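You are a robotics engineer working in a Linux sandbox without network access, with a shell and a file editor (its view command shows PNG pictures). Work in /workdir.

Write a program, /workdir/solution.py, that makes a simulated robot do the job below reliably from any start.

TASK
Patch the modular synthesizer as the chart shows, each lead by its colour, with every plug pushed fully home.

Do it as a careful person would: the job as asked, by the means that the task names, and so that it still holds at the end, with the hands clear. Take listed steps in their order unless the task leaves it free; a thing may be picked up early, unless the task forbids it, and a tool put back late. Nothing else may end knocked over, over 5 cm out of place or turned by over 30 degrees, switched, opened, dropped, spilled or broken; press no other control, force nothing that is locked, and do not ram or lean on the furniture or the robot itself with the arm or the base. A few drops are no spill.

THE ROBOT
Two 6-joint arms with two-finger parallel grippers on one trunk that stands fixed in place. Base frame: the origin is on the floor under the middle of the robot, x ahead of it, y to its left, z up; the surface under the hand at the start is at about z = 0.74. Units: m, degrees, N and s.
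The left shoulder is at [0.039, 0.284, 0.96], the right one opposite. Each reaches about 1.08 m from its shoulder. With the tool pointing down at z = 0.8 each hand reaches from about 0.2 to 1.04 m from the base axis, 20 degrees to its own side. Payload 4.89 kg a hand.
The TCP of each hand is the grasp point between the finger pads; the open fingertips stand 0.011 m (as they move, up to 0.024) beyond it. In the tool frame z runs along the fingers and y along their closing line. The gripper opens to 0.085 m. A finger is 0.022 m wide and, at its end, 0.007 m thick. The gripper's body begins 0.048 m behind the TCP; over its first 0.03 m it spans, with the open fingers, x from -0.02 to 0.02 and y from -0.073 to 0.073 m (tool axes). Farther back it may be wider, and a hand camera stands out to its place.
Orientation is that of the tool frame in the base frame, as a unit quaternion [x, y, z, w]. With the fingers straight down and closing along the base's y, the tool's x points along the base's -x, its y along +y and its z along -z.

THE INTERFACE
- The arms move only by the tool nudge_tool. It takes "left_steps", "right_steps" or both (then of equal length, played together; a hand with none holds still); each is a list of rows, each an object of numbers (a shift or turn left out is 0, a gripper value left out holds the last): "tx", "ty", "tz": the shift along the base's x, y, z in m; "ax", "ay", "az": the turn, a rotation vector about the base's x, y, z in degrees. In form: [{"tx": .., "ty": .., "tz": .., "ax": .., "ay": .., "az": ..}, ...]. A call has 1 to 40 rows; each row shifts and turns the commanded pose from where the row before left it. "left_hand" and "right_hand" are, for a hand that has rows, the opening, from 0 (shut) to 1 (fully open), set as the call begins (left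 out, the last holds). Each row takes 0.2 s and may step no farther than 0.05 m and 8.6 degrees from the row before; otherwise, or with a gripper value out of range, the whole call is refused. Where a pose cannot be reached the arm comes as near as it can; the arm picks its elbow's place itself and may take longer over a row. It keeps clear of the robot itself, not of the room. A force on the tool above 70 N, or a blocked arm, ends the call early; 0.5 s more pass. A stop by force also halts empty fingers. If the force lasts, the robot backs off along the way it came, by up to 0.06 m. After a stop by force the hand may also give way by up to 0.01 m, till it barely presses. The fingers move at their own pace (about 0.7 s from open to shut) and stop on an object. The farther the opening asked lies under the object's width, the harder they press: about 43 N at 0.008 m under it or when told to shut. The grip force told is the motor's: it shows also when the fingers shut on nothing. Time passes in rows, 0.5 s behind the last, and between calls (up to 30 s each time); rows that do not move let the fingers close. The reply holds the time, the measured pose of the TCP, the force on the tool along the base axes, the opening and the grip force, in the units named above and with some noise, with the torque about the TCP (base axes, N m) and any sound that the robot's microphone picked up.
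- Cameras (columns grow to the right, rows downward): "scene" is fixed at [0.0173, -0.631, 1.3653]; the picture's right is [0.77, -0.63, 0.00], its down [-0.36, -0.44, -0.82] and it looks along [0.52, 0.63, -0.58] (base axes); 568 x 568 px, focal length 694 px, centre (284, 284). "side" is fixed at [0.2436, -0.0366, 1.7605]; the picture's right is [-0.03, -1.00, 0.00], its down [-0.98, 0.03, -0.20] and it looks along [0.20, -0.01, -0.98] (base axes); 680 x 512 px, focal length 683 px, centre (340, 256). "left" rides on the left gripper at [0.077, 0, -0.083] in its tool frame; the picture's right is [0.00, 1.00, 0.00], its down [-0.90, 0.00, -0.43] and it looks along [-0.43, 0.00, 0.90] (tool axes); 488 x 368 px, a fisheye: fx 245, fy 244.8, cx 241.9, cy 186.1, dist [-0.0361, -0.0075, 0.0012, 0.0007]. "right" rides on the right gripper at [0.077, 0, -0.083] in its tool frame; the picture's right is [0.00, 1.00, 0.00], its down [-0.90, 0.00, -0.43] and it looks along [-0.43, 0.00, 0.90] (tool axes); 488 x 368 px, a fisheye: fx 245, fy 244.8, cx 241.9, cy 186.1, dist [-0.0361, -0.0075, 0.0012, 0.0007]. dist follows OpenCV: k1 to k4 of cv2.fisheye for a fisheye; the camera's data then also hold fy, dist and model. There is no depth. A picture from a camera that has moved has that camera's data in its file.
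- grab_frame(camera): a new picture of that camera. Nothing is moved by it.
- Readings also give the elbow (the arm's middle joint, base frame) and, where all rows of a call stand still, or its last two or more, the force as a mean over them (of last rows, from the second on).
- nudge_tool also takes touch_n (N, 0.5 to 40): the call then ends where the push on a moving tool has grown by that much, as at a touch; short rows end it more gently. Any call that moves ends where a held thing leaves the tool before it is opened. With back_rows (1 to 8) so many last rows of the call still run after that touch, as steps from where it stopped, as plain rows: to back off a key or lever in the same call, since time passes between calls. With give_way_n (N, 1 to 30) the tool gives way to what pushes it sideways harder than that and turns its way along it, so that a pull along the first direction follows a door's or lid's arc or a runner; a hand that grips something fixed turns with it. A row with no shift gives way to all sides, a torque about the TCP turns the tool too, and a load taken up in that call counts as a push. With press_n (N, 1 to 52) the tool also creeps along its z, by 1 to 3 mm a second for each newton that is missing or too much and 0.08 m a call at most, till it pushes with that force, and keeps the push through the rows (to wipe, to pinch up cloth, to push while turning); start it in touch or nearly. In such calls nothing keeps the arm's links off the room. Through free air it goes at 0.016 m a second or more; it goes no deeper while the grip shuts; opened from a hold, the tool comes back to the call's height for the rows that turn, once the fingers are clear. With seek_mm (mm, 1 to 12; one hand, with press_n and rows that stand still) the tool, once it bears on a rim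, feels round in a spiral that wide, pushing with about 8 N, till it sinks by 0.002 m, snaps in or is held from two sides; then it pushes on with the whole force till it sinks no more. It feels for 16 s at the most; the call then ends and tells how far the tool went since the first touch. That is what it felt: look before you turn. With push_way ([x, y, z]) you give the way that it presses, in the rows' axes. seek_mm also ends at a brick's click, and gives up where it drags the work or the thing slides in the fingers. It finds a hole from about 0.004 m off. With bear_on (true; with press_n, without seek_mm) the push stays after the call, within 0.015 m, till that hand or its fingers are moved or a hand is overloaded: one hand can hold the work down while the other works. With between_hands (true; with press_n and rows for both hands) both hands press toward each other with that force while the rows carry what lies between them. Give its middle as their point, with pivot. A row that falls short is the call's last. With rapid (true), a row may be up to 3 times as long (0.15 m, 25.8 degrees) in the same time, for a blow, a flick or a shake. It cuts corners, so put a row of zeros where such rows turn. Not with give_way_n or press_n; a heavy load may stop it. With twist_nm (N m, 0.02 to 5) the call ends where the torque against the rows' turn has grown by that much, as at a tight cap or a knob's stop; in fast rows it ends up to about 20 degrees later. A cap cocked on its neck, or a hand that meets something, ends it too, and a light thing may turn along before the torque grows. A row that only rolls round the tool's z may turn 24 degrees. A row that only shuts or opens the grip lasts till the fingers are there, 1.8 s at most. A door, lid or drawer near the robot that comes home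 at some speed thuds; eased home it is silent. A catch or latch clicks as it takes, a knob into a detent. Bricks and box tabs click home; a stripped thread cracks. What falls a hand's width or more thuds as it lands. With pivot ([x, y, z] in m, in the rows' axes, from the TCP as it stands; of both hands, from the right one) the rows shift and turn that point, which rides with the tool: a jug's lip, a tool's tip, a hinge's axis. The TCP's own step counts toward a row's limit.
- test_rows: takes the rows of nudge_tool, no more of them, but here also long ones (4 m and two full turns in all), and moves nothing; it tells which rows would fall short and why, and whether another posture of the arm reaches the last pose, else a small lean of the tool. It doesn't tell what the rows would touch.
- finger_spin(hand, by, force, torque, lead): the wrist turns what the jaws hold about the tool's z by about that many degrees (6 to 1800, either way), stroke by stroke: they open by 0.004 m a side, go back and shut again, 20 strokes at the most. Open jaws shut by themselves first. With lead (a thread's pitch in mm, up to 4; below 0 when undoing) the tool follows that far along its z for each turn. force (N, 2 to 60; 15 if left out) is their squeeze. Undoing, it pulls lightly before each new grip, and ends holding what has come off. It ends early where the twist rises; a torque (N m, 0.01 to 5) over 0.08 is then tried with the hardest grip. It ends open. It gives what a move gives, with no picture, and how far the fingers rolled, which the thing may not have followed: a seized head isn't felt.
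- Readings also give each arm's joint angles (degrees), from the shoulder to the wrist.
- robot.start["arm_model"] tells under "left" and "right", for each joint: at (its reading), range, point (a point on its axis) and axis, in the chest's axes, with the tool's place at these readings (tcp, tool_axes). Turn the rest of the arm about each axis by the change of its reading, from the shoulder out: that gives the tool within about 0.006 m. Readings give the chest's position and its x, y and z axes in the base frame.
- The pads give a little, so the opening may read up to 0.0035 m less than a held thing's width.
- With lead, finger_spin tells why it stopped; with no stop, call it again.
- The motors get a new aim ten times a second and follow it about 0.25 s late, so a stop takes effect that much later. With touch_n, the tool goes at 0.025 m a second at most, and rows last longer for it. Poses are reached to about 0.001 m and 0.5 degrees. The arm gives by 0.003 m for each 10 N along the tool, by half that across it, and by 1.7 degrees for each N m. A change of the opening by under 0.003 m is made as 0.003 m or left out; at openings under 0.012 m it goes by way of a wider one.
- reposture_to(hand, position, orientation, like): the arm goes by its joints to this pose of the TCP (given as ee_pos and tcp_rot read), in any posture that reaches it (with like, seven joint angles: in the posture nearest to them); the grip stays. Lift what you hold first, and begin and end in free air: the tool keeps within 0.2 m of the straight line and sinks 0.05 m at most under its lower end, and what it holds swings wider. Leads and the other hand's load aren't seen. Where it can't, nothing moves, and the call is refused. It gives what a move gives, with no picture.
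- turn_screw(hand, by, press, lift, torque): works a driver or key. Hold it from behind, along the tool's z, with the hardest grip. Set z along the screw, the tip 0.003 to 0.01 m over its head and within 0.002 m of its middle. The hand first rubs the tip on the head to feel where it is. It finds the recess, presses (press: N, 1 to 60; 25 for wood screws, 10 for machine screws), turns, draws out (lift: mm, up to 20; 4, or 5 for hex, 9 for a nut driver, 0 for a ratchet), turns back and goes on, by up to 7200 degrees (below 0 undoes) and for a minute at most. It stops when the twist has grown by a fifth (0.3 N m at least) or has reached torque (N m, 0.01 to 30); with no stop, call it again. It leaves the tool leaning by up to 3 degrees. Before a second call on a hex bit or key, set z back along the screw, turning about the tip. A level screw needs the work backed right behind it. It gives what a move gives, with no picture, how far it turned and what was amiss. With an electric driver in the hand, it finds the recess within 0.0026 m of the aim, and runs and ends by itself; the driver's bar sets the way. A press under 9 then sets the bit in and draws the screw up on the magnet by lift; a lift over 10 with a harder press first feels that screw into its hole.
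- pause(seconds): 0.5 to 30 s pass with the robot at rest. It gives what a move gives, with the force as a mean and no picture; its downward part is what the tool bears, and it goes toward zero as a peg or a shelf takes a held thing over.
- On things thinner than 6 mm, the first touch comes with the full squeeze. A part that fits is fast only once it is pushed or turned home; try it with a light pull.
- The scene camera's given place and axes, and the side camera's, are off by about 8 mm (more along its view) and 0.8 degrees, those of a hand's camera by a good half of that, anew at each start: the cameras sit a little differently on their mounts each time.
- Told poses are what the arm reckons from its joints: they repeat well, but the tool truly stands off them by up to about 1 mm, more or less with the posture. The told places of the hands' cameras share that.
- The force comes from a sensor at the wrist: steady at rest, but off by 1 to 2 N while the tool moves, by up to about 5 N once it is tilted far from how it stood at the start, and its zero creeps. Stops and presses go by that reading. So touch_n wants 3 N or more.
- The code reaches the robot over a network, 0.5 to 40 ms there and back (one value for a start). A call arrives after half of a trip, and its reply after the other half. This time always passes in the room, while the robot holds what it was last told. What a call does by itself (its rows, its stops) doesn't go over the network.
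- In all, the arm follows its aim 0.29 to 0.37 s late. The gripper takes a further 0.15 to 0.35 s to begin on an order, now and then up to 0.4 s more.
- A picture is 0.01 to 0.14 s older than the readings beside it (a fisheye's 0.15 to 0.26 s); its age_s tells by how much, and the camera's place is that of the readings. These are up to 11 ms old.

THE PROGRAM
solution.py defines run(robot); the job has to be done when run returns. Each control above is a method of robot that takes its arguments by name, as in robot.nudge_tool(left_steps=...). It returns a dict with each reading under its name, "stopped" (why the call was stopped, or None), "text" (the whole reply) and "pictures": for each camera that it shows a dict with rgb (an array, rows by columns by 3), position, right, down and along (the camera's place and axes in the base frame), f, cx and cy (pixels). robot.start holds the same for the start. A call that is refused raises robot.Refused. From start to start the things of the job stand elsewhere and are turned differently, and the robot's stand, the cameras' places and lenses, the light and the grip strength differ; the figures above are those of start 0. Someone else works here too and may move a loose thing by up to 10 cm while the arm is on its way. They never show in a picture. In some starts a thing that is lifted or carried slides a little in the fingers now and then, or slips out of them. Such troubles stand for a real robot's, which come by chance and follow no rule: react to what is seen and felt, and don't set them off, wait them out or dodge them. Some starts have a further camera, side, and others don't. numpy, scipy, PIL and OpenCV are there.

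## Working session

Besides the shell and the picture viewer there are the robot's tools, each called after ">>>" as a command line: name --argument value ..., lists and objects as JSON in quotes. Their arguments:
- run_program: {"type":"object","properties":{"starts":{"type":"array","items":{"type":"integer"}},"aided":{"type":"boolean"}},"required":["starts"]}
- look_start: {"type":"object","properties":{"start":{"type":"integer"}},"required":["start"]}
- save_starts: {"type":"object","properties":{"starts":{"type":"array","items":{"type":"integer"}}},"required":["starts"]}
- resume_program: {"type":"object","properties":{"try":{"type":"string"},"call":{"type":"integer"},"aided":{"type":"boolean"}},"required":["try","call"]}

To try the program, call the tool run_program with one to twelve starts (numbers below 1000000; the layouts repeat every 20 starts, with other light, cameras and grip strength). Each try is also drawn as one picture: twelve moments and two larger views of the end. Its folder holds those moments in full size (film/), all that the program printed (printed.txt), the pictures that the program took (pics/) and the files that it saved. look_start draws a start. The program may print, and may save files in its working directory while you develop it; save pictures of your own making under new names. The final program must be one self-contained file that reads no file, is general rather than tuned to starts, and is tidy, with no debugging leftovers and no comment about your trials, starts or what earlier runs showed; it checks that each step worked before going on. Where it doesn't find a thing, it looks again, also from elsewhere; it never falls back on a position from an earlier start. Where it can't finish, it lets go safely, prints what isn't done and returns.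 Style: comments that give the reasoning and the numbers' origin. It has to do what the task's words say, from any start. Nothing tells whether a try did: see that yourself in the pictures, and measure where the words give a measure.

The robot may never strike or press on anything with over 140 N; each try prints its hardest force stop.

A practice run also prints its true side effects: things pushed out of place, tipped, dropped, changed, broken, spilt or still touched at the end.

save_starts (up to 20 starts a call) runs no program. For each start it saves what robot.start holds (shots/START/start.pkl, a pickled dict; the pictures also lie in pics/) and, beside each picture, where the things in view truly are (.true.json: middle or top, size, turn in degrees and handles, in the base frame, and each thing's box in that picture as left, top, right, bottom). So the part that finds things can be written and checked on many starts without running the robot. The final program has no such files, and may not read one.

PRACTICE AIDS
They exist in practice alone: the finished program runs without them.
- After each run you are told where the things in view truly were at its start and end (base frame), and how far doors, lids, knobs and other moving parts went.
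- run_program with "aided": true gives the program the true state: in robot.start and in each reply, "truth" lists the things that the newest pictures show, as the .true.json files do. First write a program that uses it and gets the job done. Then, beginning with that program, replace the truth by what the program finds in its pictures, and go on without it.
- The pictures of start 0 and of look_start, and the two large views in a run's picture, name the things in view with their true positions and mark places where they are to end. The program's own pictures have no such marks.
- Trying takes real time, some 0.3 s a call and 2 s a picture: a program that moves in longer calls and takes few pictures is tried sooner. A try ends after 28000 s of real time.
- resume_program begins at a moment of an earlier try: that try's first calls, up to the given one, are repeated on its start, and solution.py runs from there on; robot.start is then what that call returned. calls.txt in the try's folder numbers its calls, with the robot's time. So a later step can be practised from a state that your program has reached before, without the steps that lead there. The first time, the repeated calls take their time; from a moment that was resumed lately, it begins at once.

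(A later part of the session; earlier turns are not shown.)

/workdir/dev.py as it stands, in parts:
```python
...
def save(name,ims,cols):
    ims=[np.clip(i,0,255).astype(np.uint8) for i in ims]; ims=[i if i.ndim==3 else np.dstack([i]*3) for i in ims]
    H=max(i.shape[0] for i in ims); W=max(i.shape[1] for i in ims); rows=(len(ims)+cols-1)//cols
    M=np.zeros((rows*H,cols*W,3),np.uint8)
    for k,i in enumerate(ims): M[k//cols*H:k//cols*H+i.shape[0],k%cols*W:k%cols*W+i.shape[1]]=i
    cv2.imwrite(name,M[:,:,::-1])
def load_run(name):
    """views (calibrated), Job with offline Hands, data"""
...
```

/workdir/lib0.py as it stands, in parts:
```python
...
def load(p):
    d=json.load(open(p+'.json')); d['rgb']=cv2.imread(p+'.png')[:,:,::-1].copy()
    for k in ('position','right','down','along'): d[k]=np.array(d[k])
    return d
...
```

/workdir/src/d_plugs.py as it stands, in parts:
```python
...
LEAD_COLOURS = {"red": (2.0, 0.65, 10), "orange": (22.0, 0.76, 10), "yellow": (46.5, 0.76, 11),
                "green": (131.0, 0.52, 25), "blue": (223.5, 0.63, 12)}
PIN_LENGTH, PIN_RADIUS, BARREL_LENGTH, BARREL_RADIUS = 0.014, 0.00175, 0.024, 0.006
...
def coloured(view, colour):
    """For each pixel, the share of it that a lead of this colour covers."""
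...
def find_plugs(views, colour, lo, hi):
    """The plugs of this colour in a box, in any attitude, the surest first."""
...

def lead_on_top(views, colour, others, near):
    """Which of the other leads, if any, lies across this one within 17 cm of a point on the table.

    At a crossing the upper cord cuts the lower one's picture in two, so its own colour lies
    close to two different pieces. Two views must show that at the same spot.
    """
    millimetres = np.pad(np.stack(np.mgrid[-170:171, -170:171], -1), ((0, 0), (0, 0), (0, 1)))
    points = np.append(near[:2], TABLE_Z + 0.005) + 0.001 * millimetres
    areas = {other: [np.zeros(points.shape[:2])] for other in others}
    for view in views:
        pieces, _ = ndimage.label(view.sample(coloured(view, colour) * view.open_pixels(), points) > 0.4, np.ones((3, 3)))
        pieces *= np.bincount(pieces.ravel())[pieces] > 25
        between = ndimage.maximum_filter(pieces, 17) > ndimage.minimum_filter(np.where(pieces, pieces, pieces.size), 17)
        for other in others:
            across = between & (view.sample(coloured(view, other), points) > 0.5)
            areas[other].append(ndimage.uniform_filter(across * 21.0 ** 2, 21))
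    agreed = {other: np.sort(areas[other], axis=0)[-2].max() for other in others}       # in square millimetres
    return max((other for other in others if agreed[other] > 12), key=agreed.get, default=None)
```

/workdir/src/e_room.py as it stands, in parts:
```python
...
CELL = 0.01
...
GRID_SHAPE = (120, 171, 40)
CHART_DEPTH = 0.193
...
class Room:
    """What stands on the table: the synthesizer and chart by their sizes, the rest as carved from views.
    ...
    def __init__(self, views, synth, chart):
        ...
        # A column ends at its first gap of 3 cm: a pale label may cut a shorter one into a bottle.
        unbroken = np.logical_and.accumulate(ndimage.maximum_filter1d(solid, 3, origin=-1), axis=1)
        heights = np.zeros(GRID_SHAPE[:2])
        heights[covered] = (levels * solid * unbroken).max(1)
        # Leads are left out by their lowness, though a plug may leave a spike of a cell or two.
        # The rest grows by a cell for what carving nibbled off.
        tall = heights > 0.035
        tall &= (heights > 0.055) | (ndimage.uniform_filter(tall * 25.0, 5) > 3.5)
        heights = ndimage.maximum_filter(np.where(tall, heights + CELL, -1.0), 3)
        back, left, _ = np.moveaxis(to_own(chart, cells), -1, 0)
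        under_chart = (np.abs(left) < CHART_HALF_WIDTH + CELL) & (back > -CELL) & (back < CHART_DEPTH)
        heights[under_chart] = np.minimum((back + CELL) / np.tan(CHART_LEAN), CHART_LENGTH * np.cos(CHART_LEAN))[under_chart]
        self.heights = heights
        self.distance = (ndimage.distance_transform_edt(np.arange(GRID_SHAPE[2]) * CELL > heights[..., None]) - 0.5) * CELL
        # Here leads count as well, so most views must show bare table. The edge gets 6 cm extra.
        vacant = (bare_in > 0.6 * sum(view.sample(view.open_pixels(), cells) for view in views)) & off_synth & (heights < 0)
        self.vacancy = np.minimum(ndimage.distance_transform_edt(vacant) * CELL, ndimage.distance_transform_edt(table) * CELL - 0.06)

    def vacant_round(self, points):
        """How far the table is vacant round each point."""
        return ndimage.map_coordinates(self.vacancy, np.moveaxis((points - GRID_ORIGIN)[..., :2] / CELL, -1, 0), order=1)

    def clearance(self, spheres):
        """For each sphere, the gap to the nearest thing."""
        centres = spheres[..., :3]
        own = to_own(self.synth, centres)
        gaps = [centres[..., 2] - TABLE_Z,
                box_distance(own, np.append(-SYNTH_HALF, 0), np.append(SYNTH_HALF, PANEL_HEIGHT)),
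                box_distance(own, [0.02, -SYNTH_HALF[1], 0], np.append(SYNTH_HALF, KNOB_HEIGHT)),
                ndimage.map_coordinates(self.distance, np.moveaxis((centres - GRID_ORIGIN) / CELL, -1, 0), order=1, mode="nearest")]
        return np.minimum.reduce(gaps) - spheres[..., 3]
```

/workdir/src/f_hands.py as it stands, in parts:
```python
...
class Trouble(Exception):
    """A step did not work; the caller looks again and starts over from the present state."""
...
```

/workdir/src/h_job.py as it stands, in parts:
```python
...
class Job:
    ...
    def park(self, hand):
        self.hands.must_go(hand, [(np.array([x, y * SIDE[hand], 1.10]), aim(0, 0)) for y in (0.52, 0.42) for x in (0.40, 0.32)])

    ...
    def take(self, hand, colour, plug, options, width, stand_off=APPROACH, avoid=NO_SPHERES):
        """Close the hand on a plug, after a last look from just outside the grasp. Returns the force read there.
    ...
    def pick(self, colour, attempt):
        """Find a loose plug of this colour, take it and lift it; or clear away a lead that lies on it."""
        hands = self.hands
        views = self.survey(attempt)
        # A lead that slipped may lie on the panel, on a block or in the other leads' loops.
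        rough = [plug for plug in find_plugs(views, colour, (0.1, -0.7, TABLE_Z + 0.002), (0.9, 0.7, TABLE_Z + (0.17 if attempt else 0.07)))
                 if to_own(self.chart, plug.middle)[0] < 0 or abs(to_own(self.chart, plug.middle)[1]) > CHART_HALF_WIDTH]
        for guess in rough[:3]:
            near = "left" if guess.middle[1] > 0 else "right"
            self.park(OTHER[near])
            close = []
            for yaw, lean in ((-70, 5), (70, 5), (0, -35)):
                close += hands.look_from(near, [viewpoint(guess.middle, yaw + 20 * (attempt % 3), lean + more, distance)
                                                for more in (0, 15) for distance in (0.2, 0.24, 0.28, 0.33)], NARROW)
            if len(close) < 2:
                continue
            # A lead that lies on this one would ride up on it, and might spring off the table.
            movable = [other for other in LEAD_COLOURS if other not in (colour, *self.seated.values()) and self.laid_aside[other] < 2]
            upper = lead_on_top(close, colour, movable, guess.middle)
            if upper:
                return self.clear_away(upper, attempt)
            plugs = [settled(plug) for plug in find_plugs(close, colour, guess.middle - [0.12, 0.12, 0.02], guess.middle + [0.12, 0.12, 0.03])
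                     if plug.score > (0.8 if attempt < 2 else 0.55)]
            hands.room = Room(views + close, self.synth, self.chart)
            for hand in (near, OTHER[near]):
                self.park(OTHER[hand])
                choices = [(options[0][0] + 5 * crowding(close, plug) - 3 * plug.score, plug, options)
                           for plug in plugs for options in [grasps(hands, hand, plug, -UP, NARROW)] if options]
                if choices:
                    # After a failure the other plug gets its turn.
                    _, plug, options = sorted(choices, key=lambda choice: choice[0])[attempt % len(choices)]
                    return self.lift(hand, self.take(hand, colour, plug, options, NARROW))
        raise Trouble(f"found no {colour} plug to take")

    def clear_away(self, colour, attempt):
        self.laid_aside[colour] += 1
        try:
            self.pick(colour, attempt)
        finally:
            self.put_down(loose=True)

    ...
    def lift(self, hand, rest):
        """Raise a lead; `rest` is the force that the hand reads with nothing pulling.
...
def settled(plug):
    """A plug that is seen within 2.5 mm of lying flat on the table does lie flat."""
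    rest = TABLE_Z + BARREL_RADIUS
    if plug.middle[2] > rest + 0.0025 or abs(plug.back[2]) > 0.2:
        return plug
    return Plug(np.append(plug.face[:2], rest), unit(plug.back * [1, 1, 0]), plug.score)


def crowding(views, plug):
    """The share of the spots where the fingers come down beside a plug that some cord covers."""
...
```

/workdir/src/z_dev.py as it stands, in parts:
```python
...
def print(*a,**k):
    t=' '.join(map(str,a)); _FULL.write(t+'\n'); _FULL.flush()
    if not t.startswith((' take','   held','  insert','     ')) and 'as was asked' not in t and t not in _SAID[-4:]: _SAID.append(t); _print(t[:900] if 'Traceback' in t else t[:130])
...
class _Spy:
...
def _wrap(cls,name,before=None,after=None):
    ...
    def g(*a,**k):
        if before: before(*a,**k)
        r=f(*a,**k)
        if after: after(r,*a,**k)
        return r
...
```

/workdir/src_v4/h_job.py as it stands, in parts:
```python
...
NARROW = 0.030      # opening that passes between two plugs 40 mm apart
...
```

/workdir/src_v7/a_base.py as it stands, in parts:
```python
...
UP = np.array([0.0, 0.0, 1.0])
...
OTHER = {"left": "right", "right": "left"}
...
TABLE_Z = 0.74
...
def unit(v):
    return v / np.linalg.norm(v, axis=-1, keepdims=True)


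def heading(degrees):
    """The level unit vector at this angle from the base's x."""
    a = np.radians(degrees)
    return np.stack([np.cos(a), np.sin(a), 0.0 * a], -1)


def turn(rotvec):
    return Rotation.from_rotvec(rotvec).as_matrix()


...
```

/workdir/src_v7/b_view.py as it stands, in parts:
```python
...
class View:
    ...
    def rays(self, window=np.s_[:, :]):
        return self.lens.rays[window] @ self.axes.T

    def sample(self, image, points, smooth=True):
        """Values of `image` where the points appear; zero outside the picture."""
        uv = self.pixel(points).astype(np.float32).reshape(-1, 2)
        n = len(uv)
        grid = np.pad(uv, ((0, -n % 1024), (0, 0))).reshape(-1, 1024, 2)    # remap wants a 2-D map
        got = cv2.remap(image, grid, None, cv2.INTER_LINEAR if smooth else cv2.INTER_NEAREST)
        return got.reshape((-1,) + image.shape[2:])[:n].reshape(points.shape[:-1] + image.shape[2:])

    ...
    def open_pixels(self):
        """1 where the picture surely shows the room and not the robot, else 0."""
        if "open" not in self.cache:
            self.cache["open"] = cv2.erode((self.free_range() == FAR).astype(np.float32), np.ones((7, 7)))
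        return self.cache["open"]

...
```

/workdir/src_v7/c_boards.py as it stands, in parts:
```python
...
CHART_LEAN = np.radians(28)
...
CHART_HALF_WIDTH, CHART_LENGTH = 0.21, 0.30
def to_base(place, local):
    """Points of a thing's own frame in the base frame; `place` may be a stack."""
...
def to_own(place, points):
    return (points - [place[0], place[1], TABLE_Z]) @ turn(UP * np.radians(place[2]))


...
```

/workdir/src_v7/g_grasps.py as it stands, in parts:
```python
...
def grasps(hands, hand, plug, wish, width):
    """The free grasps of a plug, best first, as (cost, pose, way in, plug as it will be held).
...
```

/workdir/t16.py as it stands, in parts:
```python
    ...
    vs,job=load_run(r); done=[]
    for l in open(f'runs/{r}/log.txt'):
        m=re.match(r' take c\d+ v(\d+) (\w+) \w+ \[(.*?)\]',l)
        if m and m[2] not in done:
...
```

```bash
cd /workdir && cat src/z_dev.py dev.py build.sh resume.py lg.py st.py
```

```text
# ---- development wrapper (never part of the final program)
_SAID=[]; _print=print; _FULL=open('log.txt','w')
def print(*a,**k):
    t=' '.join(map(str,a)); _FULL.write(t+'\n'); _FULL.flush()
    if not t.startswith((' take','   held','  insert','     ')) and 'as was asked' not in t and t not in _SAID[-4:]: _SAID.append(t); _print(t[:900] if 'Traceback' in t else t[:130])
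import pickle as _pickle, time as _time, traceback as _tb
_LOG=[]; _CALLS=[None]; _LAST=[None]; _TRUTH=[None]
_look=Hands.look
TESTS_COUNT=1
class _Spy:
    def __init__(s,robot): s._r=robot; s.n=0; s.tests=0
    def __getattr__(s,k):
        v=getattr(s._r,k)
        if not callable(v) or k=='Refused': return v
        def f(*a,**kw):
            r=v(*a,**kw)
            if k=='test_rows':
                s.tests+=1; s.n+=TESTS_COUNT
                if TESTS_COUNT: _CALLS.append((k,kw,r))
                return r
            s.n+=1
            _CALLS.append((k,kw,{x:y for x,y in r.items() if x not in('pictures','truth')}))
            if k=='grab_frame': s.last=r; _TRUTH[0]=r.get('truth')
            elif r.get('stopped'): print('   [call %d stopped: %s]'%(s.n,r['stopped'].split(';')[0].replace('stopped in ','').replace('the force on the tool changed by as much','touch')))
            if k!='grab_frame':
                h=[l for l in r['text'].split('\n') if l.startswith('heard')]
                if h and 'snap' not in h[0]: print('   [call %d %s]'%(s.n,h))
            return r
        return f
def _look2(self,hand):
    v=_look(self,hand); _LAST[0]=v; v.index=len(_LOG); v.truth=_TRUTH[0]
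    pic=dict(self.robot.last['pictures'][hand]); pic['rgb']=cv2.imencode('.png',pic['rgb'])[1]
    _LOG.append(dict(hand=hand,picture=pic,grippers=v.grippers,links=v.links,truth=_TRUTH[0],call=self.robot.n,held=dict((h,(q.face,q.back)) for h,q in self.held.items())))
    return v
Hands.look=_look2
def _err(plug,colour,view):
    if not getattr(view,'truth',None): return ''
    c=plug.face+0.0105*plug.back
    T=[t for t in view.truth if t['name']==colour+' plug']
    if not T: return 'no truth'
    t=min(T,key=lambda t:np.linalg.norm(c-t['centre']))
    return 'err %s tilt %.0f/%s'%(((c-t['centre'])*1000).round(1),angle_between(plug.back,UP),t['tilt'])
def _wrap(cls,name,before=None,after=None):
    f=getattr(cls,name) if cls else globals()[name]
    def g(*a,**k):
        if before: before(*a,**k)
        r=f(*a,**k)
        if after: after(r,*a,**k)
        return r
    if cls: setattr(cls,name,g)
    else: globals()[name]=g
_wrap(Job,'take',before=lambda s,hand,colour,plug,options,*a: print(' take c%d v%d'%(s.hands.robot.n,len(_LOG)),colour,hand,plug.face.round(3),'%.2f'%plug.score,_err(plug,colour,_LAST[0]),len(options) and 'cost %.2f slant %.0f skew %.0f'%(options[0][0],slant_of(options[0][3]),angle_between(options[0][1][1]@options[0][3].back,plug.back))))
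_wrap(None,'find_held',after=lambda r,views,colour,hand,own: print('   held v%d'%views[0].index,hand[0],(r.face*1000).round(1),'slant %.0f lat %.0f s %.2f'%(slant_of(r),np.degrees(r.back[1]),r.score),_err(r.carried(*views[-1].grippers[hand][:2]),colour,views[-1])))
_OLD=[None]
_wrap(Job,'track_synth',before=lambda s,views,*a:_OLD.__setitem__(0,s.synth),after=lambda r,s,views,*a: (s.synth is _OLD[0] or (abs(s.synth-_OLD[0])>[.003,.003,1]).any()) and print('   MOVED' if s.synth is not _OLD[0] else '   LOST','v%d'%views[0].index,((s.synth-_OLD[0])*[1000,1000,1]).round(1)))
_wrap(Job,'press',after=lambda r,s,hand,jack,rest: print('     %.1f mm'%(1000*(s.jack_top(jack)[2]-s.hands.held[hand].carried(*s.hands.pose(hand)).tip[2])),r))
_wrap(Job,'draw_aside',after=lambda r,s,hand,start: print('   ASIDE',(s.hands.pose(hand)[0]-start).round(2),s.hands.force(hand)))
_wrap(Job,'draw_up',after=lambda r,s,hand,rest,limit: print('     up' if r else '   CAUGHT','c%d'%s.hands.robot.n,s.hands.pose(hand)[0].round(2),(s.hands.force(hand)-rest).round(1)))
_wrap(None,'standing_proud',after=lambda r,views,colour,top: (print('     proud',colour,r),r>0.003 and print('   PROUD',colour,r,'v%d'%views[0].index)))
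_wrap(Job,'insert',before=lambda s,hand,colour,jack: print('  insert c%d'%s.hands.robot.n,hand,jack,'yaw %.0f'%np.degrees(np.arctan2(-s.hands.pose(hand)[1][0,1],s.hands.pose(hand)[1][1,1]))))
_wrap(None,'lead_on_top',after=lambda r,views,colour,*a: r and print('   ONTOP v%d'%views[0].index,r,'over',colour))
_wrap(Job,'lay_out',after=lambda r,s,hand: print('   LAID c%d'%s.hands.robot.n,r,s.hands.pose(hand)[0].round(2),s.hands.pose(hand)[1][:,2].round(1)))
_JOB=[]; _PATCH=[None]
_wrap(None,'read_chart',after=lambda r,*a:_PATCH.__setitem__(0,r))
def _arr(r,s,hand,goal):
    if not r:
        p,R=s.pose(hand); print('   [c%d short'%s.robot.n,[l[:200] for l in s.reading['text'].split('\n') if 'reach' in l],hand,'goal',goal[0].round(3),'z',goal[1][:,2].round(2),'off',((p-goal[0])*1000).round(),'%.1f deg'%np.degrees(Rotation.from_matrix(R@goal[1].T).magnitude()),'J',np.round(s.reading[hand+'_joint angles']),']')
_wrap(Hands,'arrived',after=_arr)
_wrap(Job,'__init__',after=lambda r,s,*a:_JOB.append(s))
_SNAPS=[]
def _snap(s,*a):
    H=s.hands
    _SNAPS.append((H.robot.n,dict(job={k:__import__('copy').deepcopy(v.__dict__ if k=='lettering' else v) for k,v in s.__dict__.items() if k!='hands'},held={h:(q.face,q.back) for h,q in H.held.items()},heights=H.room.heights.astype(np.float16),vacancy=H.room.vacancy.astype(np.float16))))
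_wrap(Job,'advance',before=_snap)
_run=run
class _Stop(BaseException): pass
def _stop(): raise _Stop
def run(robot):
    t0=_time.process_time(); spy=_Spy(robot)
    if '_RESUME' in globals(): _resume(spy)
    try: _run(spy)
    except _Stop: pass
    except Exception: print('Traceback',_tb.format_exc()[-400:])
    j=_JOB[-1]
    _T=[(t['centre'][0],t['centre'][1],t['yaw']) for e in _LOG for t in e['truth'] or [] if 'synth' in t['name']]
    if _T and _T[0]!=_T[-1]: print('synth moved',(np.subtract(_T[-1],_T[0])*[1000,1000,1]).round())
    _Z=[t['centre'][2] for e in _LOG[-6:] for t in e['truth'] or [] if t['name'].endswith('plug')]
    if _Z: print('plug z',min(_Z),max(_Z))
    print('seated',len(j.seated),'pecks',sum(1 for l in open('log.txt') if l.endswith(('mm False\n','mm True\n'))),'takes',sum(1 for l in open('log.txt') if l.startswith(' take')))
    print('calls',spy.n,'cpu %.0f'%(_time.process_time()-t0))
    _pickle.dump(dict(snaps=_SNAPS,start={k:(v if k!='pictures' else {h:dict(v[h],rgb=v[h]['rgb'].shape) for h in HANDS}) for k,v in spy.start.items()},patch=_PATCH[0],calls=_CALLS,log=_LOG,lenses={h:(L.mount,L.gain) for h,L in j.hands.lenses.items()},synth=j.synth,chart=j.chart),open('views.pkl','wb'))

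def _resume(spy):
    import base64,zlib
    d=_pickle.loads(zlib.decompress(base64.b64decode(_RESUME)))
    st=dict(d['start']); st['pictures']={h:dict(p,rgb=np.zeros(p['rgb'],np.uint8)) for h,p in st['pictures'].items()}
    st.update({k:v for k,v in spy._r.start.items() if k!='pictures'}); spy.start=st; spy.n=d['call']; _CALLS.extend([None]*d['call']); _PATCH[0]=d['patch']
    def set_up(s,attempt):
        H=s.hands; s.__dict__.update(d['snap']['job']); H.held={h:Plug(*x) for h,x in d['snap']['held'].items()}
        L=Lettering.__new__(Lettering); L.__dict__.update(s.lettering); s.lettering=L
        for h in HANDS: H.lenses[h].mount,H.lenses[h].gain=d['lenses'][h]
        r=H.room=Room.__new__(Room); r.synth=s.synth; r.heights=d['snap']['heights'].astype(float); r.vacancy=d['snap'].get('vacancy',0*r.heights).astype(float)
        r.distance=(ndimage.distance_transform_edt(np.arange(GRID_SHAPE[2])*CELL>r.heights[...,None])-0.5)*CELL
        s.mind_plugs(); return d['patch']
    Job.set_up=set_up
import pickle, glob, time, os, json
SRC=sorted(f for f in glob.glob('/workdir/src/*.py') if not os.path.basename(f).startswith(('dev','z_')))
exec(compile(''.join(open(f).read() for f in SRC),'src','exec'))
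np.set_printoptions(precision=4,suppress=True,linewidth=160)
def load_views(path,lenses=None):
    log=pickle.load(open(path,'rb')); lenses=lenses or {}
    vs=[]
    for e in log:
        L=lenses.setdefault(e['hand'],None) or Lens(e['picture']); lenses[e['hand']]=L
        v=View(e['hand'],e['picture'],L,e['grippers'],e['links']); v.truth=e.get('truth'); vs.append(v)
    return vs,lenses
def save(name,ims,cols):
    ims=[np.clip(i,0,255).astype(np.uint8) for i in ims]; ims=[i if i.ndim==3 else np.dstack([i]*3) for i in ims]
    H=max(i.shape[0] for i in ims); W=max(i.shape[1] for i in ims); rows=(len(ims)+cols-1)//cols
    M=np.zeros((rows*H,cols*W,3),np.uint8)
    for k,i in enumerate(ims): M[k//cols*H:k//cols*H+i.shape[0],k%cols*W:k%cols*W+i.shape[1]]=i
    cv2.imwrite(name,M[:,:,::-1])
def load_run(name):
    """views (calibrated), Job with offline Hands, data"""
    d=pickle.load(open(f'/workdir/runs/{name}/views.pkl','rb')); s=int(name.split('start')[1])%20
    class R: start=pickle.load(open(f'/workdir/shots/{s}/start.pkl','rb'))
    job=Job(R); job.synth,job.chart=d['synth'],d['chart']; lenses={}
    class LV(list):
        def __getitem__(self,k):
            if isinstance(k,slice): return [self[i] for i in range(*k.indices(len(self)))]
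            e=list.__getitem__(self,k)
            if isinstance(e,dict):
                pic=dict(e['picture']); pic['rgb']=cv2.imdecode(pic['rgb'],1)
                if e['hand'] not in lenses:
                    L=lenses[e['hand']]=Lens(pic); L.mount,L.gain=d['lenses'][e['hand']]
                v=View(e['hand'],pic,lenses[e['hand']],e['grippers'],e['links']); v.truth=e['truth']; v.call=e['call']; v.index=k%len(self)
                v.held={h:Plug(*x) for h,x in e['held'].items()}
                self[k]=v; return v
            return e
    job.calls=d.get('calls')
    return LV(d['log']),job
def put(job,view):
    for h,g in view.grippers.items():
        job.hands.reading[h+'_width']=g[2]; job.hands.reading[h+'_ee_pos']=g[0]; job.hands.reading[h+'_tcp_rot']=Rotation.from_matrix(g[1]).as_quat()
    job.hands.held=dict(view.held)
def show(views,cols=4,scale=0.75,plugs=(),name='/workdir/v/a.png',crop=None):
    ims=[]
    for v in views:
        im=np.clip(v.rgb*125,0,255).astype(np.uint8); off=np.zeros(2)
        if crop is not None:
            c=np.round(v.pixel(np.array(crop[0]))); im=cv2.getRectSubPix(im,(crop[1],)*2,tuple(map(float,c))); off=c-(crop[1]-1)/2
        im=cv2.resize(im,None,fx=scale,fy=scale,interpolation=cv2.INTER_AREA if scale<1 else cv2.INTER_CUBIC)
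        for q in plugs:
            ac,al,b=picture_axes(v,q.face,q.back)
            for P in [q.tip,q.face]+[q.face+s*q.back+k*r*ac for s,r in OUTLINE for k in (-1,1)]:
                cv2.circle(im,tuple(int(round(x)) for x in (v.pixel(P)-off+0.5)*scale-0.5),1,(0,255,255),-1)
        cv2.putText(im,'%d%s'%(v.index,v.hand[0]),(4,16),0,0.5,(255,255,0),1); ims.append(im)
    save(name,ims,cols)
def why(H,hand,pose,width):
    p,R=pose; j,l=H.arms[hand].solve(p[None],R[None])
    g=placed(gripper_spheres(width),p,R); t=placed(finger_points(width),p,R)
    a,b,c=H.room_for(g),H.room_for(np.nan_to_num(l[0])),H.room_for(t)
    print('joints',j[0].round(),'gripper %.4f #%d'%(a.min(),a.argmin()),g[a.argmin()],'links %.4f #%d'%(b.min(),b.argmin()),'tips %.4f'%c.min(),'all',H.margins({hand:(p[None],R[None])},width))
def err(plug,colour,view):
    c=plug.face+0.0105*plug.back
    T=[t for t in view.truth if t['name']==colour+' plug']
    if not T: return 'no truth'
    t=min(T,key=lambda t:np.linalg.norm(c-t['centre']))
    return 'err %s tilt %.0f/%s'%(((c-t['centre'])*1000).round(1),angle_between(plug.back,UP),t['tilt'])
def plot3(layers,centre,half=0.25,px=420,name='/workdir/v/a.png'):
    """layers: [(spheres (n,4), rgb)]; three orthographic views"""
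    ims=[]; k=px/(2*half)
    for i,j in ((0,1),(0,2),(1,2)):
        im=np.full((px,px,3),255,np.uint8)
        for S,col in layers:
            for s in S: cv2.circle(im,(int((s[i]-centre[i]+half)*k),int((half-s[j]+centre[j])*k)),max(int(s[3]*k),1),col,1)
        cv2.putText(im,'xyz'[i]+'-'+'xyz'[j],(4,16),0,0.5,(0,0,0),1); ims.append(im)
    save(name,ims,3)
def hand_spheres(view,hand):
    p,R,w=view.grippers[hand]; return np.concatenate([placed(gripper_spheres(w),p,R),placed(finger_points(w),p,R)])
def put_call(job,n):
    r=job.calls[n][2]; job.hands.reading=dict(job.hands.reading,**r)
#!/bin/sh
# build.sh [dev]: concatenate src into solution.py
cd /workdir
cat src/[a-h]_*.py > solution.py
[ "$1" = dev ] && cat src/z_dev.py >> solution.py
python3 -c "import ast;ast.parse(open('solution.py').read())" && wc -l solution.py
"""resume.py RUN [CALL [extra.py]]: list snapshots, or build a dev solution.py that goes on from the snapshot at CALL"""
import sys,pickle,base64,zlib,os
d=pickle.load(open(f'/workdir/runs/{sys.argv[1]}/views.pkl','rb'))
if len(sys.argv)<3:
    print([(n,len(s['job']['seated']),''.join(h[0] for h in s['held'])) for n,s in d['snaps']]); sys.exit()
call=int(sys.argv[2]); snap=[s for n,s in d['snaps'] if n==call][-1]
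blob=base64.b64encode(zlib.compress(pickle.dumps(dict(start={k:v for k,v in d['start'].items() if k!='truth'},call=call,snap=snap,patch=d['patch'],lenses=d['lenses'])))).decode()
os.system('cd /workdir && ./build.sh dev')
open('/workdir/solution.py','a').write(f'\n_RESUME="{blob}"\n'+(open(sys.argv[3]).read() if len(sys.argv)>3 else ''))
"""lg.py RUN [from [to]]: compact log"""
import sys,re
L=open(f'/workdir/runs/{sys.argv[1]}/log.txt').read().split('\n'); out=[]
for l in L:
    m=re.match(r' +(-?[\d.]+) mm (True|False)',l)
    if m: out[-1]+=' '+m[1]+('!' if m[2]=='True' else '')
    elif out and l==out[-1]: continue
    elif not l.startswith(('  File','    ~','    try','    job','    raise','         ~')): out.append(re.sub(r' +',' ',l).replace('before err','b'))
a=int(sys.argv[2]) if len(sys.argv)>2 else 0; b=int(sys.argv[3]) if len(sys.argv)>3 else None
for k,l in list(enumerate(out))[a:b]: print(k,l[:200])
import re,glob,sys,numpy as np
for b in sys.argv[1:]:
    E=[];T=[]
    for f in sorted(glob.glob(f'runs/{b}_*/log.txt')):
        for l in open(f):
            m=re.search(r'held v.*err \[(.*)\] tilt (\d+)/(\d+)',l)
            if m:
                e=np.array(m[1].split(),float); E.append(e); T.append(int(m[2])-int(m[3]))
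                if np.hypot(*e[:2])>2.2 or abs(T[-1])>5: print(f[5:-8],l.strip())
    E=np.array(E); print(b,len(E),'mean',E.mean(0).round(2),'xy pct50/90/99',np.percentile(np.hypot(E[:,0],E[:,1]),[50,90,99]).round(2),'tilt',np.percentile(np.abs(T),[50,90,99]))
```

```bash
cd /workdir && cp -r src src_v8 && python3 - <<'EOF'
import re
p='src/d_plugs.py'; s=open(p).read()
i=s.index('def lead_on_top')
s=s[:i]+'''def has_cord(views, colour, plug):
    """Whether the colour runs on for over 62 mm from a plug's face; a trim of plug size on another thing ends by 50."""
    for view in views:
        share = coloured(view, colour) > 0.5
        pieces, _ = ndimage.label(ndimage.maximum_filter(share, 7))     # bridges the cut that a crossing cord makes
        own = view.sample(pieces.astype(np.float32), plug.face + np.array([[0.02], [0.03]]) * plug.back, False).max()
        points = view.eye + view.rays()[share & (pieces == own)] * np.linalg.norm(plug.middle - view.eye)
        if np.linalg.norm(points - plug.face, axis=1).max(initial=0) > 0.062:
            return True
    return False


def lead_on_top(views, plug, others):
    """Which of the other leads, if any, covers 2 mm or more of the top of this plug's pin and barrel."""
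    s = np.arange(-PIN_LENGTH, BARREL_LENGTH, 0.001)[:, None]
    spots = plug.face + s * plug.back + np.where(s < -0.003, 0.003, 0.007) * UP
    covered = {other: (np.median([view.sample(coloured(view, other), spots) for view in views], axis=0) > 0.5).sum()
               for other in others}
    return max((other for other in others if covered[other] >= 2), key=covered.get, default=None)
'''
open(p,'w').write(s)

p='src/h_job.py'; s=open(p).read()
old=s[s.index("            # A lead that lies on this one would ride up on it"):s.index("        raise Trouble(f\"found no {colour} plug to take\")")]
new='''            plugs = [settled(plug) for plug in find_plugs(close, colour, guess.middle - [0.12, 0.12, 0.02], guess.middle + [0.12, 0.12, 0.03])
                     if plug.score > (0.8 if attempt < 2 else 0.55) and has_cord(close, colour, plug)]
            # A lead that lies on the plug would ride up on it, and might spring off the table.
            movable = [other for other in LEAD_COLOURS if other not in (colour, *self.seated.values()) and self.laid_aside[other] < 2]
            upper = {plug: lead_on_top(close, plug, movable) for plug in plugs}
            hands.room = Room(views + close, self.synth, self.chart)
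            for hand in (near, OTHER[near]):
                self.park(OTHER[hand])
                choices = [(options[0][0] + 5 * crowding(close, plug) - 3 * plug.score + 10 * bool(upper[plug]), plug, options)
                           for plug in plugs for options in [grasps(hands, hand, plug, -UP, NARROW)] if options]
                if choices:
                    # After a failure the other plug gets its turn.
                    _, plug, options = sorted(choices, key=lambda choice: choice[0])[attempt % len(choices)]
                    if upper[plug]:
                        return self.clear_away(upper[plug], attempt)
                    return self.lift(hand, self.take(hand, colour, plug, options, NARROW))
'''
s=s.replace(old,new).replace("for guess in rough[:3]:","for guess in rough[:4]:")
open(p,'w').write(s)

p='src/z_dev.py'; s=open(p).read()
s=s.replace("""_wrap(None,'lead_on_top',after=lambda r,views,colour,*a: r and print('   ONTOP v%d'%views[0].index,r,'over',colour))""",
"""_wrap(None,'lead_on_top',after=lambda r,views,plug,*a: r and print('   ONTOP v%d'%views[0].index,r,'over',plug.face.round(3)))
_wrap(None,'has_cord',after=lambda r,views,colour,plug: r or print('   NOCORD v%d'%views[0].index,colour,plug.face.round(3)))""")
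open(p,'w').write(s)
EOF
cat v/layout_runs.json; python3 lg.py 042_start726 0 40; ls runs | tail -12
```

```text
{"12": "036_start12", "13": "034_start13", "18": "037_start38", "3": "039_start483", "6": "039_start726", "8": "039_start848", "0": "039_start120", "1": "039_start241", "2": "039_start362", "5": "039_start605", "11": "037_start31", "15": "036_start15", "7": "036_start7", "9": "036_start9", "16": "037_start16", "17": "037_start17", "19": "037_start19", "4": "037_start24", "10": "039_start970", "14": "030_start14"}0  take c89 v27 red left [0.495 0.356 0.746] 0.99 err [ 0.7 -0. 0. ] tilt 90/90 cost -0.90 slant 45 skew 0
1  up c115 [0.52 0.34 1.16] [-0.2 -0.3 0.9]
2  take c127 v30 red right [ 0.435 -0.01 0.938] 0.98 err [-0.4 0.5 -0.3] tilt 6/3 cost -1.26 slant 45 skew 0
3  held v31 l [ 8.1 -0.4 34.4] slant 47 lat 0 s 1.25 err [-0.9 -0.1 -0.3] tilt 2/1
4  held v31 r [11.2 0.2 29.1] slant 49 lat -1 s 1.16 err [-1. 0.1 -0.4] tilt 4/3
5  insert c140 left (1, 'rear') yaw -20 14.0!
6  held v35 r [10.1 -0.2 30. ] slant 48 lat -0 s 1.18 err [-0.2 -0.1 -0.2] tilt 1/1
7  insert c168 right (3, 'rear') yaw 19 13.5!
8  ONTOP v45 green over blue
9  take c249 v57 green right [ 0.337 -0.122 0.746] 0.99 err [-0.5 -0.5 0. ] tilt 90/90 cost -0.70 slant 53 skew 0
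10  up c275 [ 0.36 -0.13 1.16] [-0.4 0.4 0.5]
11  LAID c282 True [0.65 0.3 0.78] [ 0.6 -0. -0.8]
12  take c315 v67 blue right [ 0.432 -0.162 0.746] 0.99 err [-0.1 0.2 0. ] tilt 90/90 cost -0.63 slant 53 skew 0
13  CAUGHT c324 [ 0.46 -0.15 0.79] [0.5 0.3 0.1]
14  ASIDE [-0. -0.15 0.09] [-0.57 1.43 -1.5 ]
15  up c344 [ 0.46 -0.3 1.16] [-0.7 -0.4 0.6]
16 blue lead: saw no blue plug hanging
17  take c380 v75 blue left [0.407 0.018 0.947] 0.86 err [ 0.1 -0.3 1.5] tilt 20/16 cost -1.26 slant 45 skew 0
18  held v76 r [ 9.8 -0.8 32.4] slant 55 lat 1 s 1.28 err [-0.5 -1.1 0.1] tilt 2/1
19  held v76 l [13.5 -0.4 29.9] slant 49 lat 0 s 1.10 err [ 0.1 -0. 0. ] tilt 4/5
20  insert c393 right (4, 'rear') yaw 19 13.3!
21  held v80 l [12.8 0. 30.7] slant 52 lat 0 s 0.98 err [ 1.5 0.1 -0.3] tilt 2/1
22  insert c421 left (2, 'rear') yaw -5 14.1!
23  take c473 v93 green left [0.471 0.246 0.752] 0.99 err [0.6 0.8 0.6] tilt 102/101 cost -0.87 slant 53 skew 0
24  up c499 [0.48 0.28 1.16] [-0.4 -0.2 -0.1]
25  take c515 v97 green right [ 0.419 -0.017 0.948] 0.88 err [-0.2 -0.2 1. ] tilt 23/21 cost -0.95 slant 45 skew 0
26  held v98 l [10.9 0.3 31.9] slant 53 lat -0 s 1.02 err [-0. 0.2 0.3] tilt 0/0
27  held v98 r [10.7 -0.8 29.2] slant 48 lat 0 s 1.06 err [-0.1 -0.6 -0.2] tilt 3/3
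28  insert c529 left (0, 'rear') yaw -21 13.2!
29  held v102 r [11.4 -0.5 29.2] slant 48 lat -0 s 0.93 err [-0.6 -0.8 -0.2] tilt 0/0
30  insert c556 right (2, 'front') yaw 19 13.7!
31  take c608 v115 orange left [0.429 0.145 0.746] 0.99 err [ 0.5 -0.7 0. ] tilt 90/90 cost -0.90 slant 45 skew 0
32  up c634 [0.42 0.12 1.16] [-0.4 0.3 0.7]
33  take c646 v118 orange right [ 0.407 -0.028 0.947] 0.98 err [-2. -0.3 0.3] tilt 6/4 cost -1.26 slant 45 skew 0
34  held v119 l [ 9.6 -0.3 32.2] slant 52 lat 0 s 1.18 err [-0.1 -0.2 0. ] tilt 7/7
35  held v119 r [ 9.5 -0.9 31.8] slant 45 lat 0 s 1.15 err [-0.4 -0.7 -0.1] tilt 0/1
36  insert c659 left (3, 'front') yaw -21 14.1!
37  held v123 r [ 9.9 -0.7 31.4] slant 46 lat 0 s 1.10 err [-0.1 0. -0.5] tilt 1/1
38  insert c687 right (4, 'front') yaw 19 14.0!
39  take c739 v136 yellow left [0.367 0.258 0.746] 0.99 err [ 0.9 -0.4 0. ] tilt 90/90 cost -0.87 slant 45 skew 0
039_start483
039_start605
039_start726
039_start848
039_start970
040_start726
041_start726
042_start31
042_start362
042_start605
042_start726
042_start970
```

```bash
cd /workdir && python3 - <<'EOF'
p='src/h_job.py'; s=open(p).read()
s=s.replace("if plug.score > (0.8 if attempt < 2 else 0.55) and has_cord(close, colour, plug)]","if plug.score > (0.8 if attempt < 2 else 0.55) and (attempt > 2 or has_cord(close, colour, plug))]")
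open(p,'w').write(s)
EOF
ls runs/042_start726 runs/042_start726/film; ls shots/6 shots/6/pics
```

```text
runs/042_start726:
calls.txt
film
film.png
log.txt
pics
printed.txt
solution.py
views.pkl

runs/042_start726/film:
00_0s.png
01_40s.png
02_95s.png
03_140s.png
04_212s.png
05_337s.png
06_473s.png
07_724s.png
08_847s.png
09_991s.png
10_1222s.png
11_1385s.png
shots/6:
pics
start.pkl

shots/6/pics:
000_left.json
000_left.png
000_left.true.json
000_right.json
000_right.png
000_right.true.json
000_scene.json
000_scene.png
000_scene.true.json
000_side.json
000_side.png
000_side.true.json
```

View /workdir/runs/042_start726/film.png

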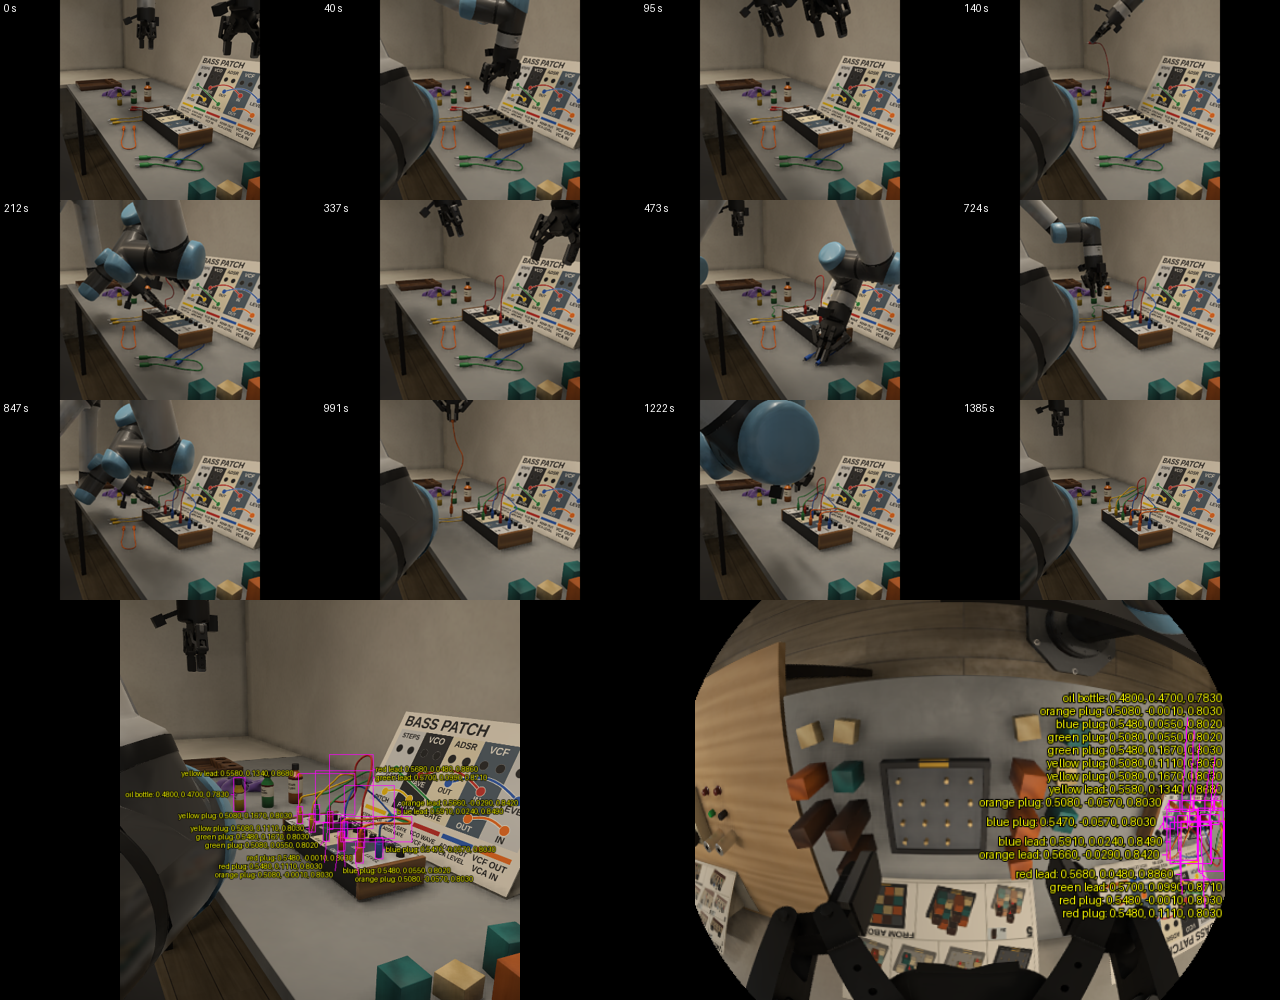

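```bash
cd /workdir && python3 - <<'EOF'
p='src/e_room.py'; s=open(p).read()
old=s[s.index("        heights = ndimage.maximum_filter(np.where(tall"):s.index("    def vacant_round")]
new='''        heights = ndimage.maximum_filter(np.where(tall, heights + CELL, -1.0), 3)
        # A lead that is laid down bows out by some 10 cm, which must not reach a bottle or the table's edge.
        safe = ndimage.distance_transform_edt((heights < 0) & (table > 0)) * CELL - 0.09
        back, left, _ = np.moveaxis(to_own(chart, cells), -1, 0)
        under_chart = (np.abs(left) < CHART_HALF_WIDTH + CELL) & (back > -CELL) & (back < CHART_DEPTH)
        heights[under_chart] = np.minimum((back + CELL) / np.tan(CHART_LEAN), CHART_LENGTH * np.cos(CHART_LEAN))[under_chart]
        self.distance = (ndimage.distance_transform_edt(np.arange(GRID_SHAPE[2]) * CELL > heights[..., None]) - 0.5) * CELL
        # Carving cannot tell a grey wall from the table, so nothing may go farther back than the chart's foot.
        self.rear = to_base(chart, [[CHART_DEPTH, side * CHART_HALF_WIDTH, 0] for side in (1, -1)])[:, 0].max()
        # Here leads count as well, so most views must show bare table.
        vacant = (bare_in > 0.6 * sum(view.sample(view.open_pixels(), cells) for view in views)) & off_synth & (heights < 0)
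        self.vacancy = np.minimum(ndimage.distance_transform_edt(vacant & (cells[..., 0] < self.rear)) * CELL, safe)

'''
s=s.replace(old,new)
s=s.replace("        gaps = [centres[..., 2] - TABLE_Z,\n","        gaps = [centres[..., 2] - TABLE_Z, self.rear - centres[..., 0],\n")
open(p,'w').write(s)
p='src/z_dev.py'; s=open(p).read()
s=s.replace("heights=H.room.heights.astype(np.float16),vacancy=H.room.vacancy.astype(np.float16)","heights=((H.room.distance<0).sum(-1)*CELL-0.005).astype(np.float16),vacancy=H.room.vacancy.astype(np.float16)")
s=s.replace("r.synth=s.synth; r.heights","r.synth=s.synth; r.rear=to_base(s.chart,[[CHART_DEPTH,k*CHART_HALF_WIDTH,0] for k in (1,-1)])[:,0].max(); r.heights")
open(p,'w').write(s)
EOF
cat > t12.py <<'EOF'
from dev import *
import re
ims=[]
for s,r in sorted(json.load(open('v/layout_runs.json')).items(),key=lambda t:int(t[0])):
    vs,job=load_run(r)
    ks=[int(m[1]) for l in open(f'runs/{r}/log.txt') for m in [re.match(r' take c\d+ v(\d+) (\w+) \w+ \[(.*?)\]',l)] if m and float(m[3].split()[2])<0.77]
    k=ks[1]
    views=vs[k-9:k]
    room=Room(views,job.synth,job.chart)
    x, y, yaw = (g.ravel() for g in np.mgrid[0.3:0.76:0.02, -0.44:0.45:0.02, 0:360:30.0])
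    spots=np.stack([x,y,0*x],-1)
    vac=np.min([room.vacant_round(spots+t*heading(yaw)) for t in np.arange(0,0.19,0.03)],axis=0)
    b=vac.argmax()
    print(s,r,'rear %.2f'%room.rear,'best %.3f'%vac[b],spots[b],yaw[b],(vac>0.02).sum(),(vac>0.01).sum(),(vac>0).sum(),flush=True)
    im=np.dstack([np.clip(room.vacancy*3000,0,255),255*(room.distance[...,2]<0),np.clip(-room.vacancy*1500,0,255)])[20:100][::-1,::-1]
    im=cv2.resize(im.astype(np.uint8),None,fx=1.8,fy=1.8,interpolation=cv2.INTER_NEAREST); cv2.putText(im,s,(4,16),0,0.5,(255,255,0),1); ims.append(im)
save('v/a.png',ims,4)
EOF
python3 t12.py
```

```text
0 039_start120 rear 0.86 best 0.085 [0.74 0.44 0.  ] 90.0 80 184 441
1 039_start241 rear 0.82 best 0.080 [0.74 0.38 0.  ] 90.0 97 162 398
2 039_start362 rear 0.91 best 0.046 [0.74 0.44 0.  ] 60.0 35 54 106
3 039_start483 rear 0.83 best 0.078 [0.74 0.44 0.  ] 90.0 30 43 132
4 037_start24 rear 0.93 best 0.060 [0.74 0.32 0.  ] 60.0 116 196 471
5 039_start605 rear 0.82 best 0.057 [0.74 0.44 0.  ] 90.0 39 73 215
6 039_start726 rear 0.90 best 0.017 [0.74 0.36 0.  ] 60.0 0 22 80
7 036_start7 rear 0.91 best 0.040 [ 0.44 -0.26  0.  ] 90.0 22 63 246
8 039_start848 rear 0.94 best 0.053 [0.72 0.32 0.  ] 30.0 145 236 528
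9 036_start9 rear 0.95 best 0.050 [0.44 0.08 0.  ] 90.0 63 119 260Traceback (most recent call last):
  File "/workdir/t12.py", line 7, in <module>
    k=ks[1]
      ~~^^^
IndexError: list index out of range
```

```bash
cd /workdir && sed -i "s/    k=ks\[1\]/    k=ks[min(1,len(ks)-1)] if ks else 27/" t12.py && python3 t12.py | tail -10
```

```text
10 039_start970 rear 0.90 best 0.054 [0.74 0.44 0.  ] 60.0 37 98 163
11 037_start31 rear 0.96 best 0.040 [ 0.44 -0.12  0.  ] 0.0 20 56 212
12 036_start12 rear 0.92 best 0.070 [0.74 0.24 0.  ] 60.0 170 300 518
13 034_start13 rear 0.85 best 0.050 [ 0.58 -0.16  0.  ] 0.0 51 108 349
14 030_start14 rear 0.93 best 0.041 [ 0.7 -0.3  0. ] 0.0 48 89 392
15 036_start15 rear 1.00 best 0.030 [ 0.54 -0.04  0.  ] 90.0 17 64 342
16 037_start16 rear 0.89 best 0.032 [0.74 0.4  0.  ] 60.0 12 54 169
17 037_start17 rear 0.87 best 0.090 [0.74 0.34 0.  ] 90.0 275 389 678
18 037_start38 rear 0.88 best 0.080 [0.74 0.44 0.  ] 90.0 91 186 328
19 037_start19 rear 0.87 best 0.080 [0.74 0.38 0.  ] 90.0 77 137 332
```

View /workdir/v/a.png

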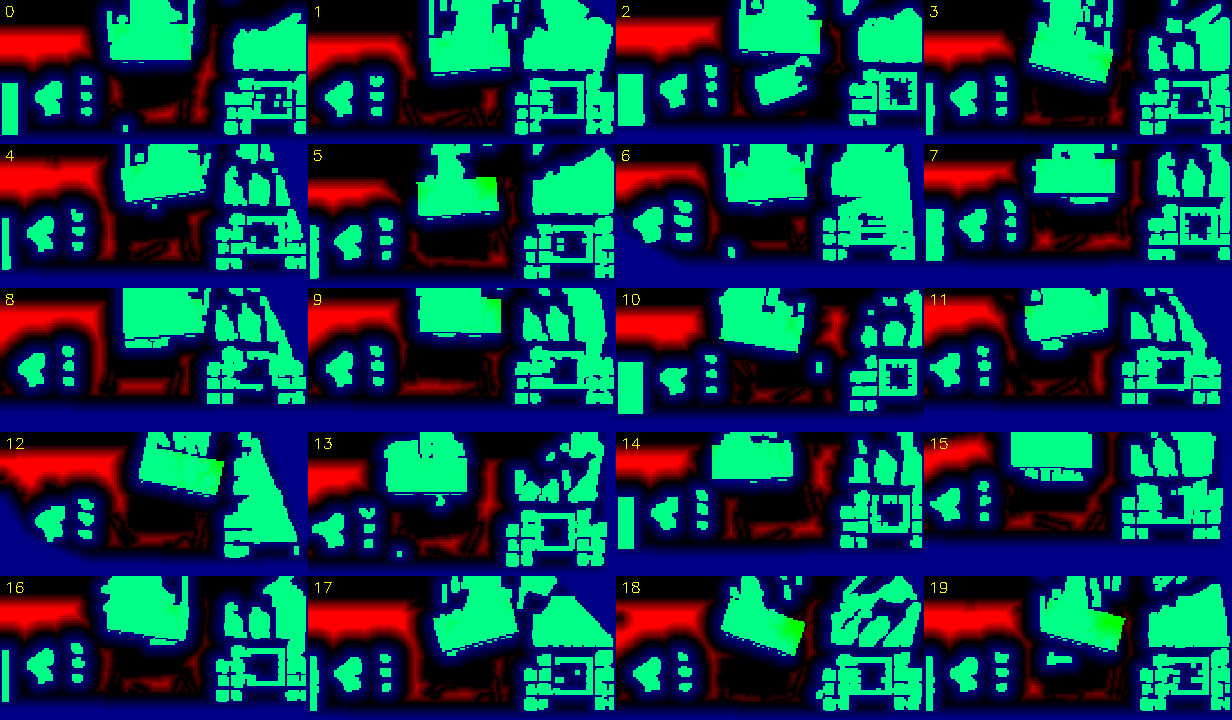

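```bash
cd /workdir && cat > t12.py <<'EOF'
from dev import *
vs,job=load_run('042_start726')
views=vs[48:57]
room=job.hands.room=Room(views,job.synth,job.chart)
print(job.synth,job.chart,room.rear)
# rectified top view
X,Y=np.mgrid[0.95:0.2:-0.0015,0.75:-0.6:-0.0015]
P=np.stack([X,Y,0*X+TABLE_Z+0.003],-1)
num=0;den=1e-6
for v in views[:6]:
    w=v.sample(v.open_pixels(),P)*np.clip(unit(v.eye-P)[...,2],0,1)**20; num=num+w[...,None]*v.sample(v.rgb,P); den=den+w[...,None]
im=np.clip(num/den*125,0,255)
V=room.vacant_round(P)
for lev,c in ((0.002,(255,0,0)),(0.02,(255,255,0)),(-0.03,(0,0,255))):
    m=V>lev; im[m^ndimage.binary_erosion(m)]=c
im=im.astype(np.uint8).copy()
for x in np.arange(0.3,0.95,0.1): cv2.putText(im,'%.1f'%x,(2,int((0.95-x)/0.0015)),0,0.4,(255,255,255),1)
for y in np.arange(-0.5,0.75,0.1): cv2.putText(im,'%.1f'%y,(int((0.75-y)/0.0015),495),0,0.4,(255,255,255),1)
save('v/a.png',[im],1)
EOF
python3 t12.py
```

```text
[ 0.5522  0.0548 -0.3178] [0.6895 0.0135 5.    ] 0.900068282708715
```

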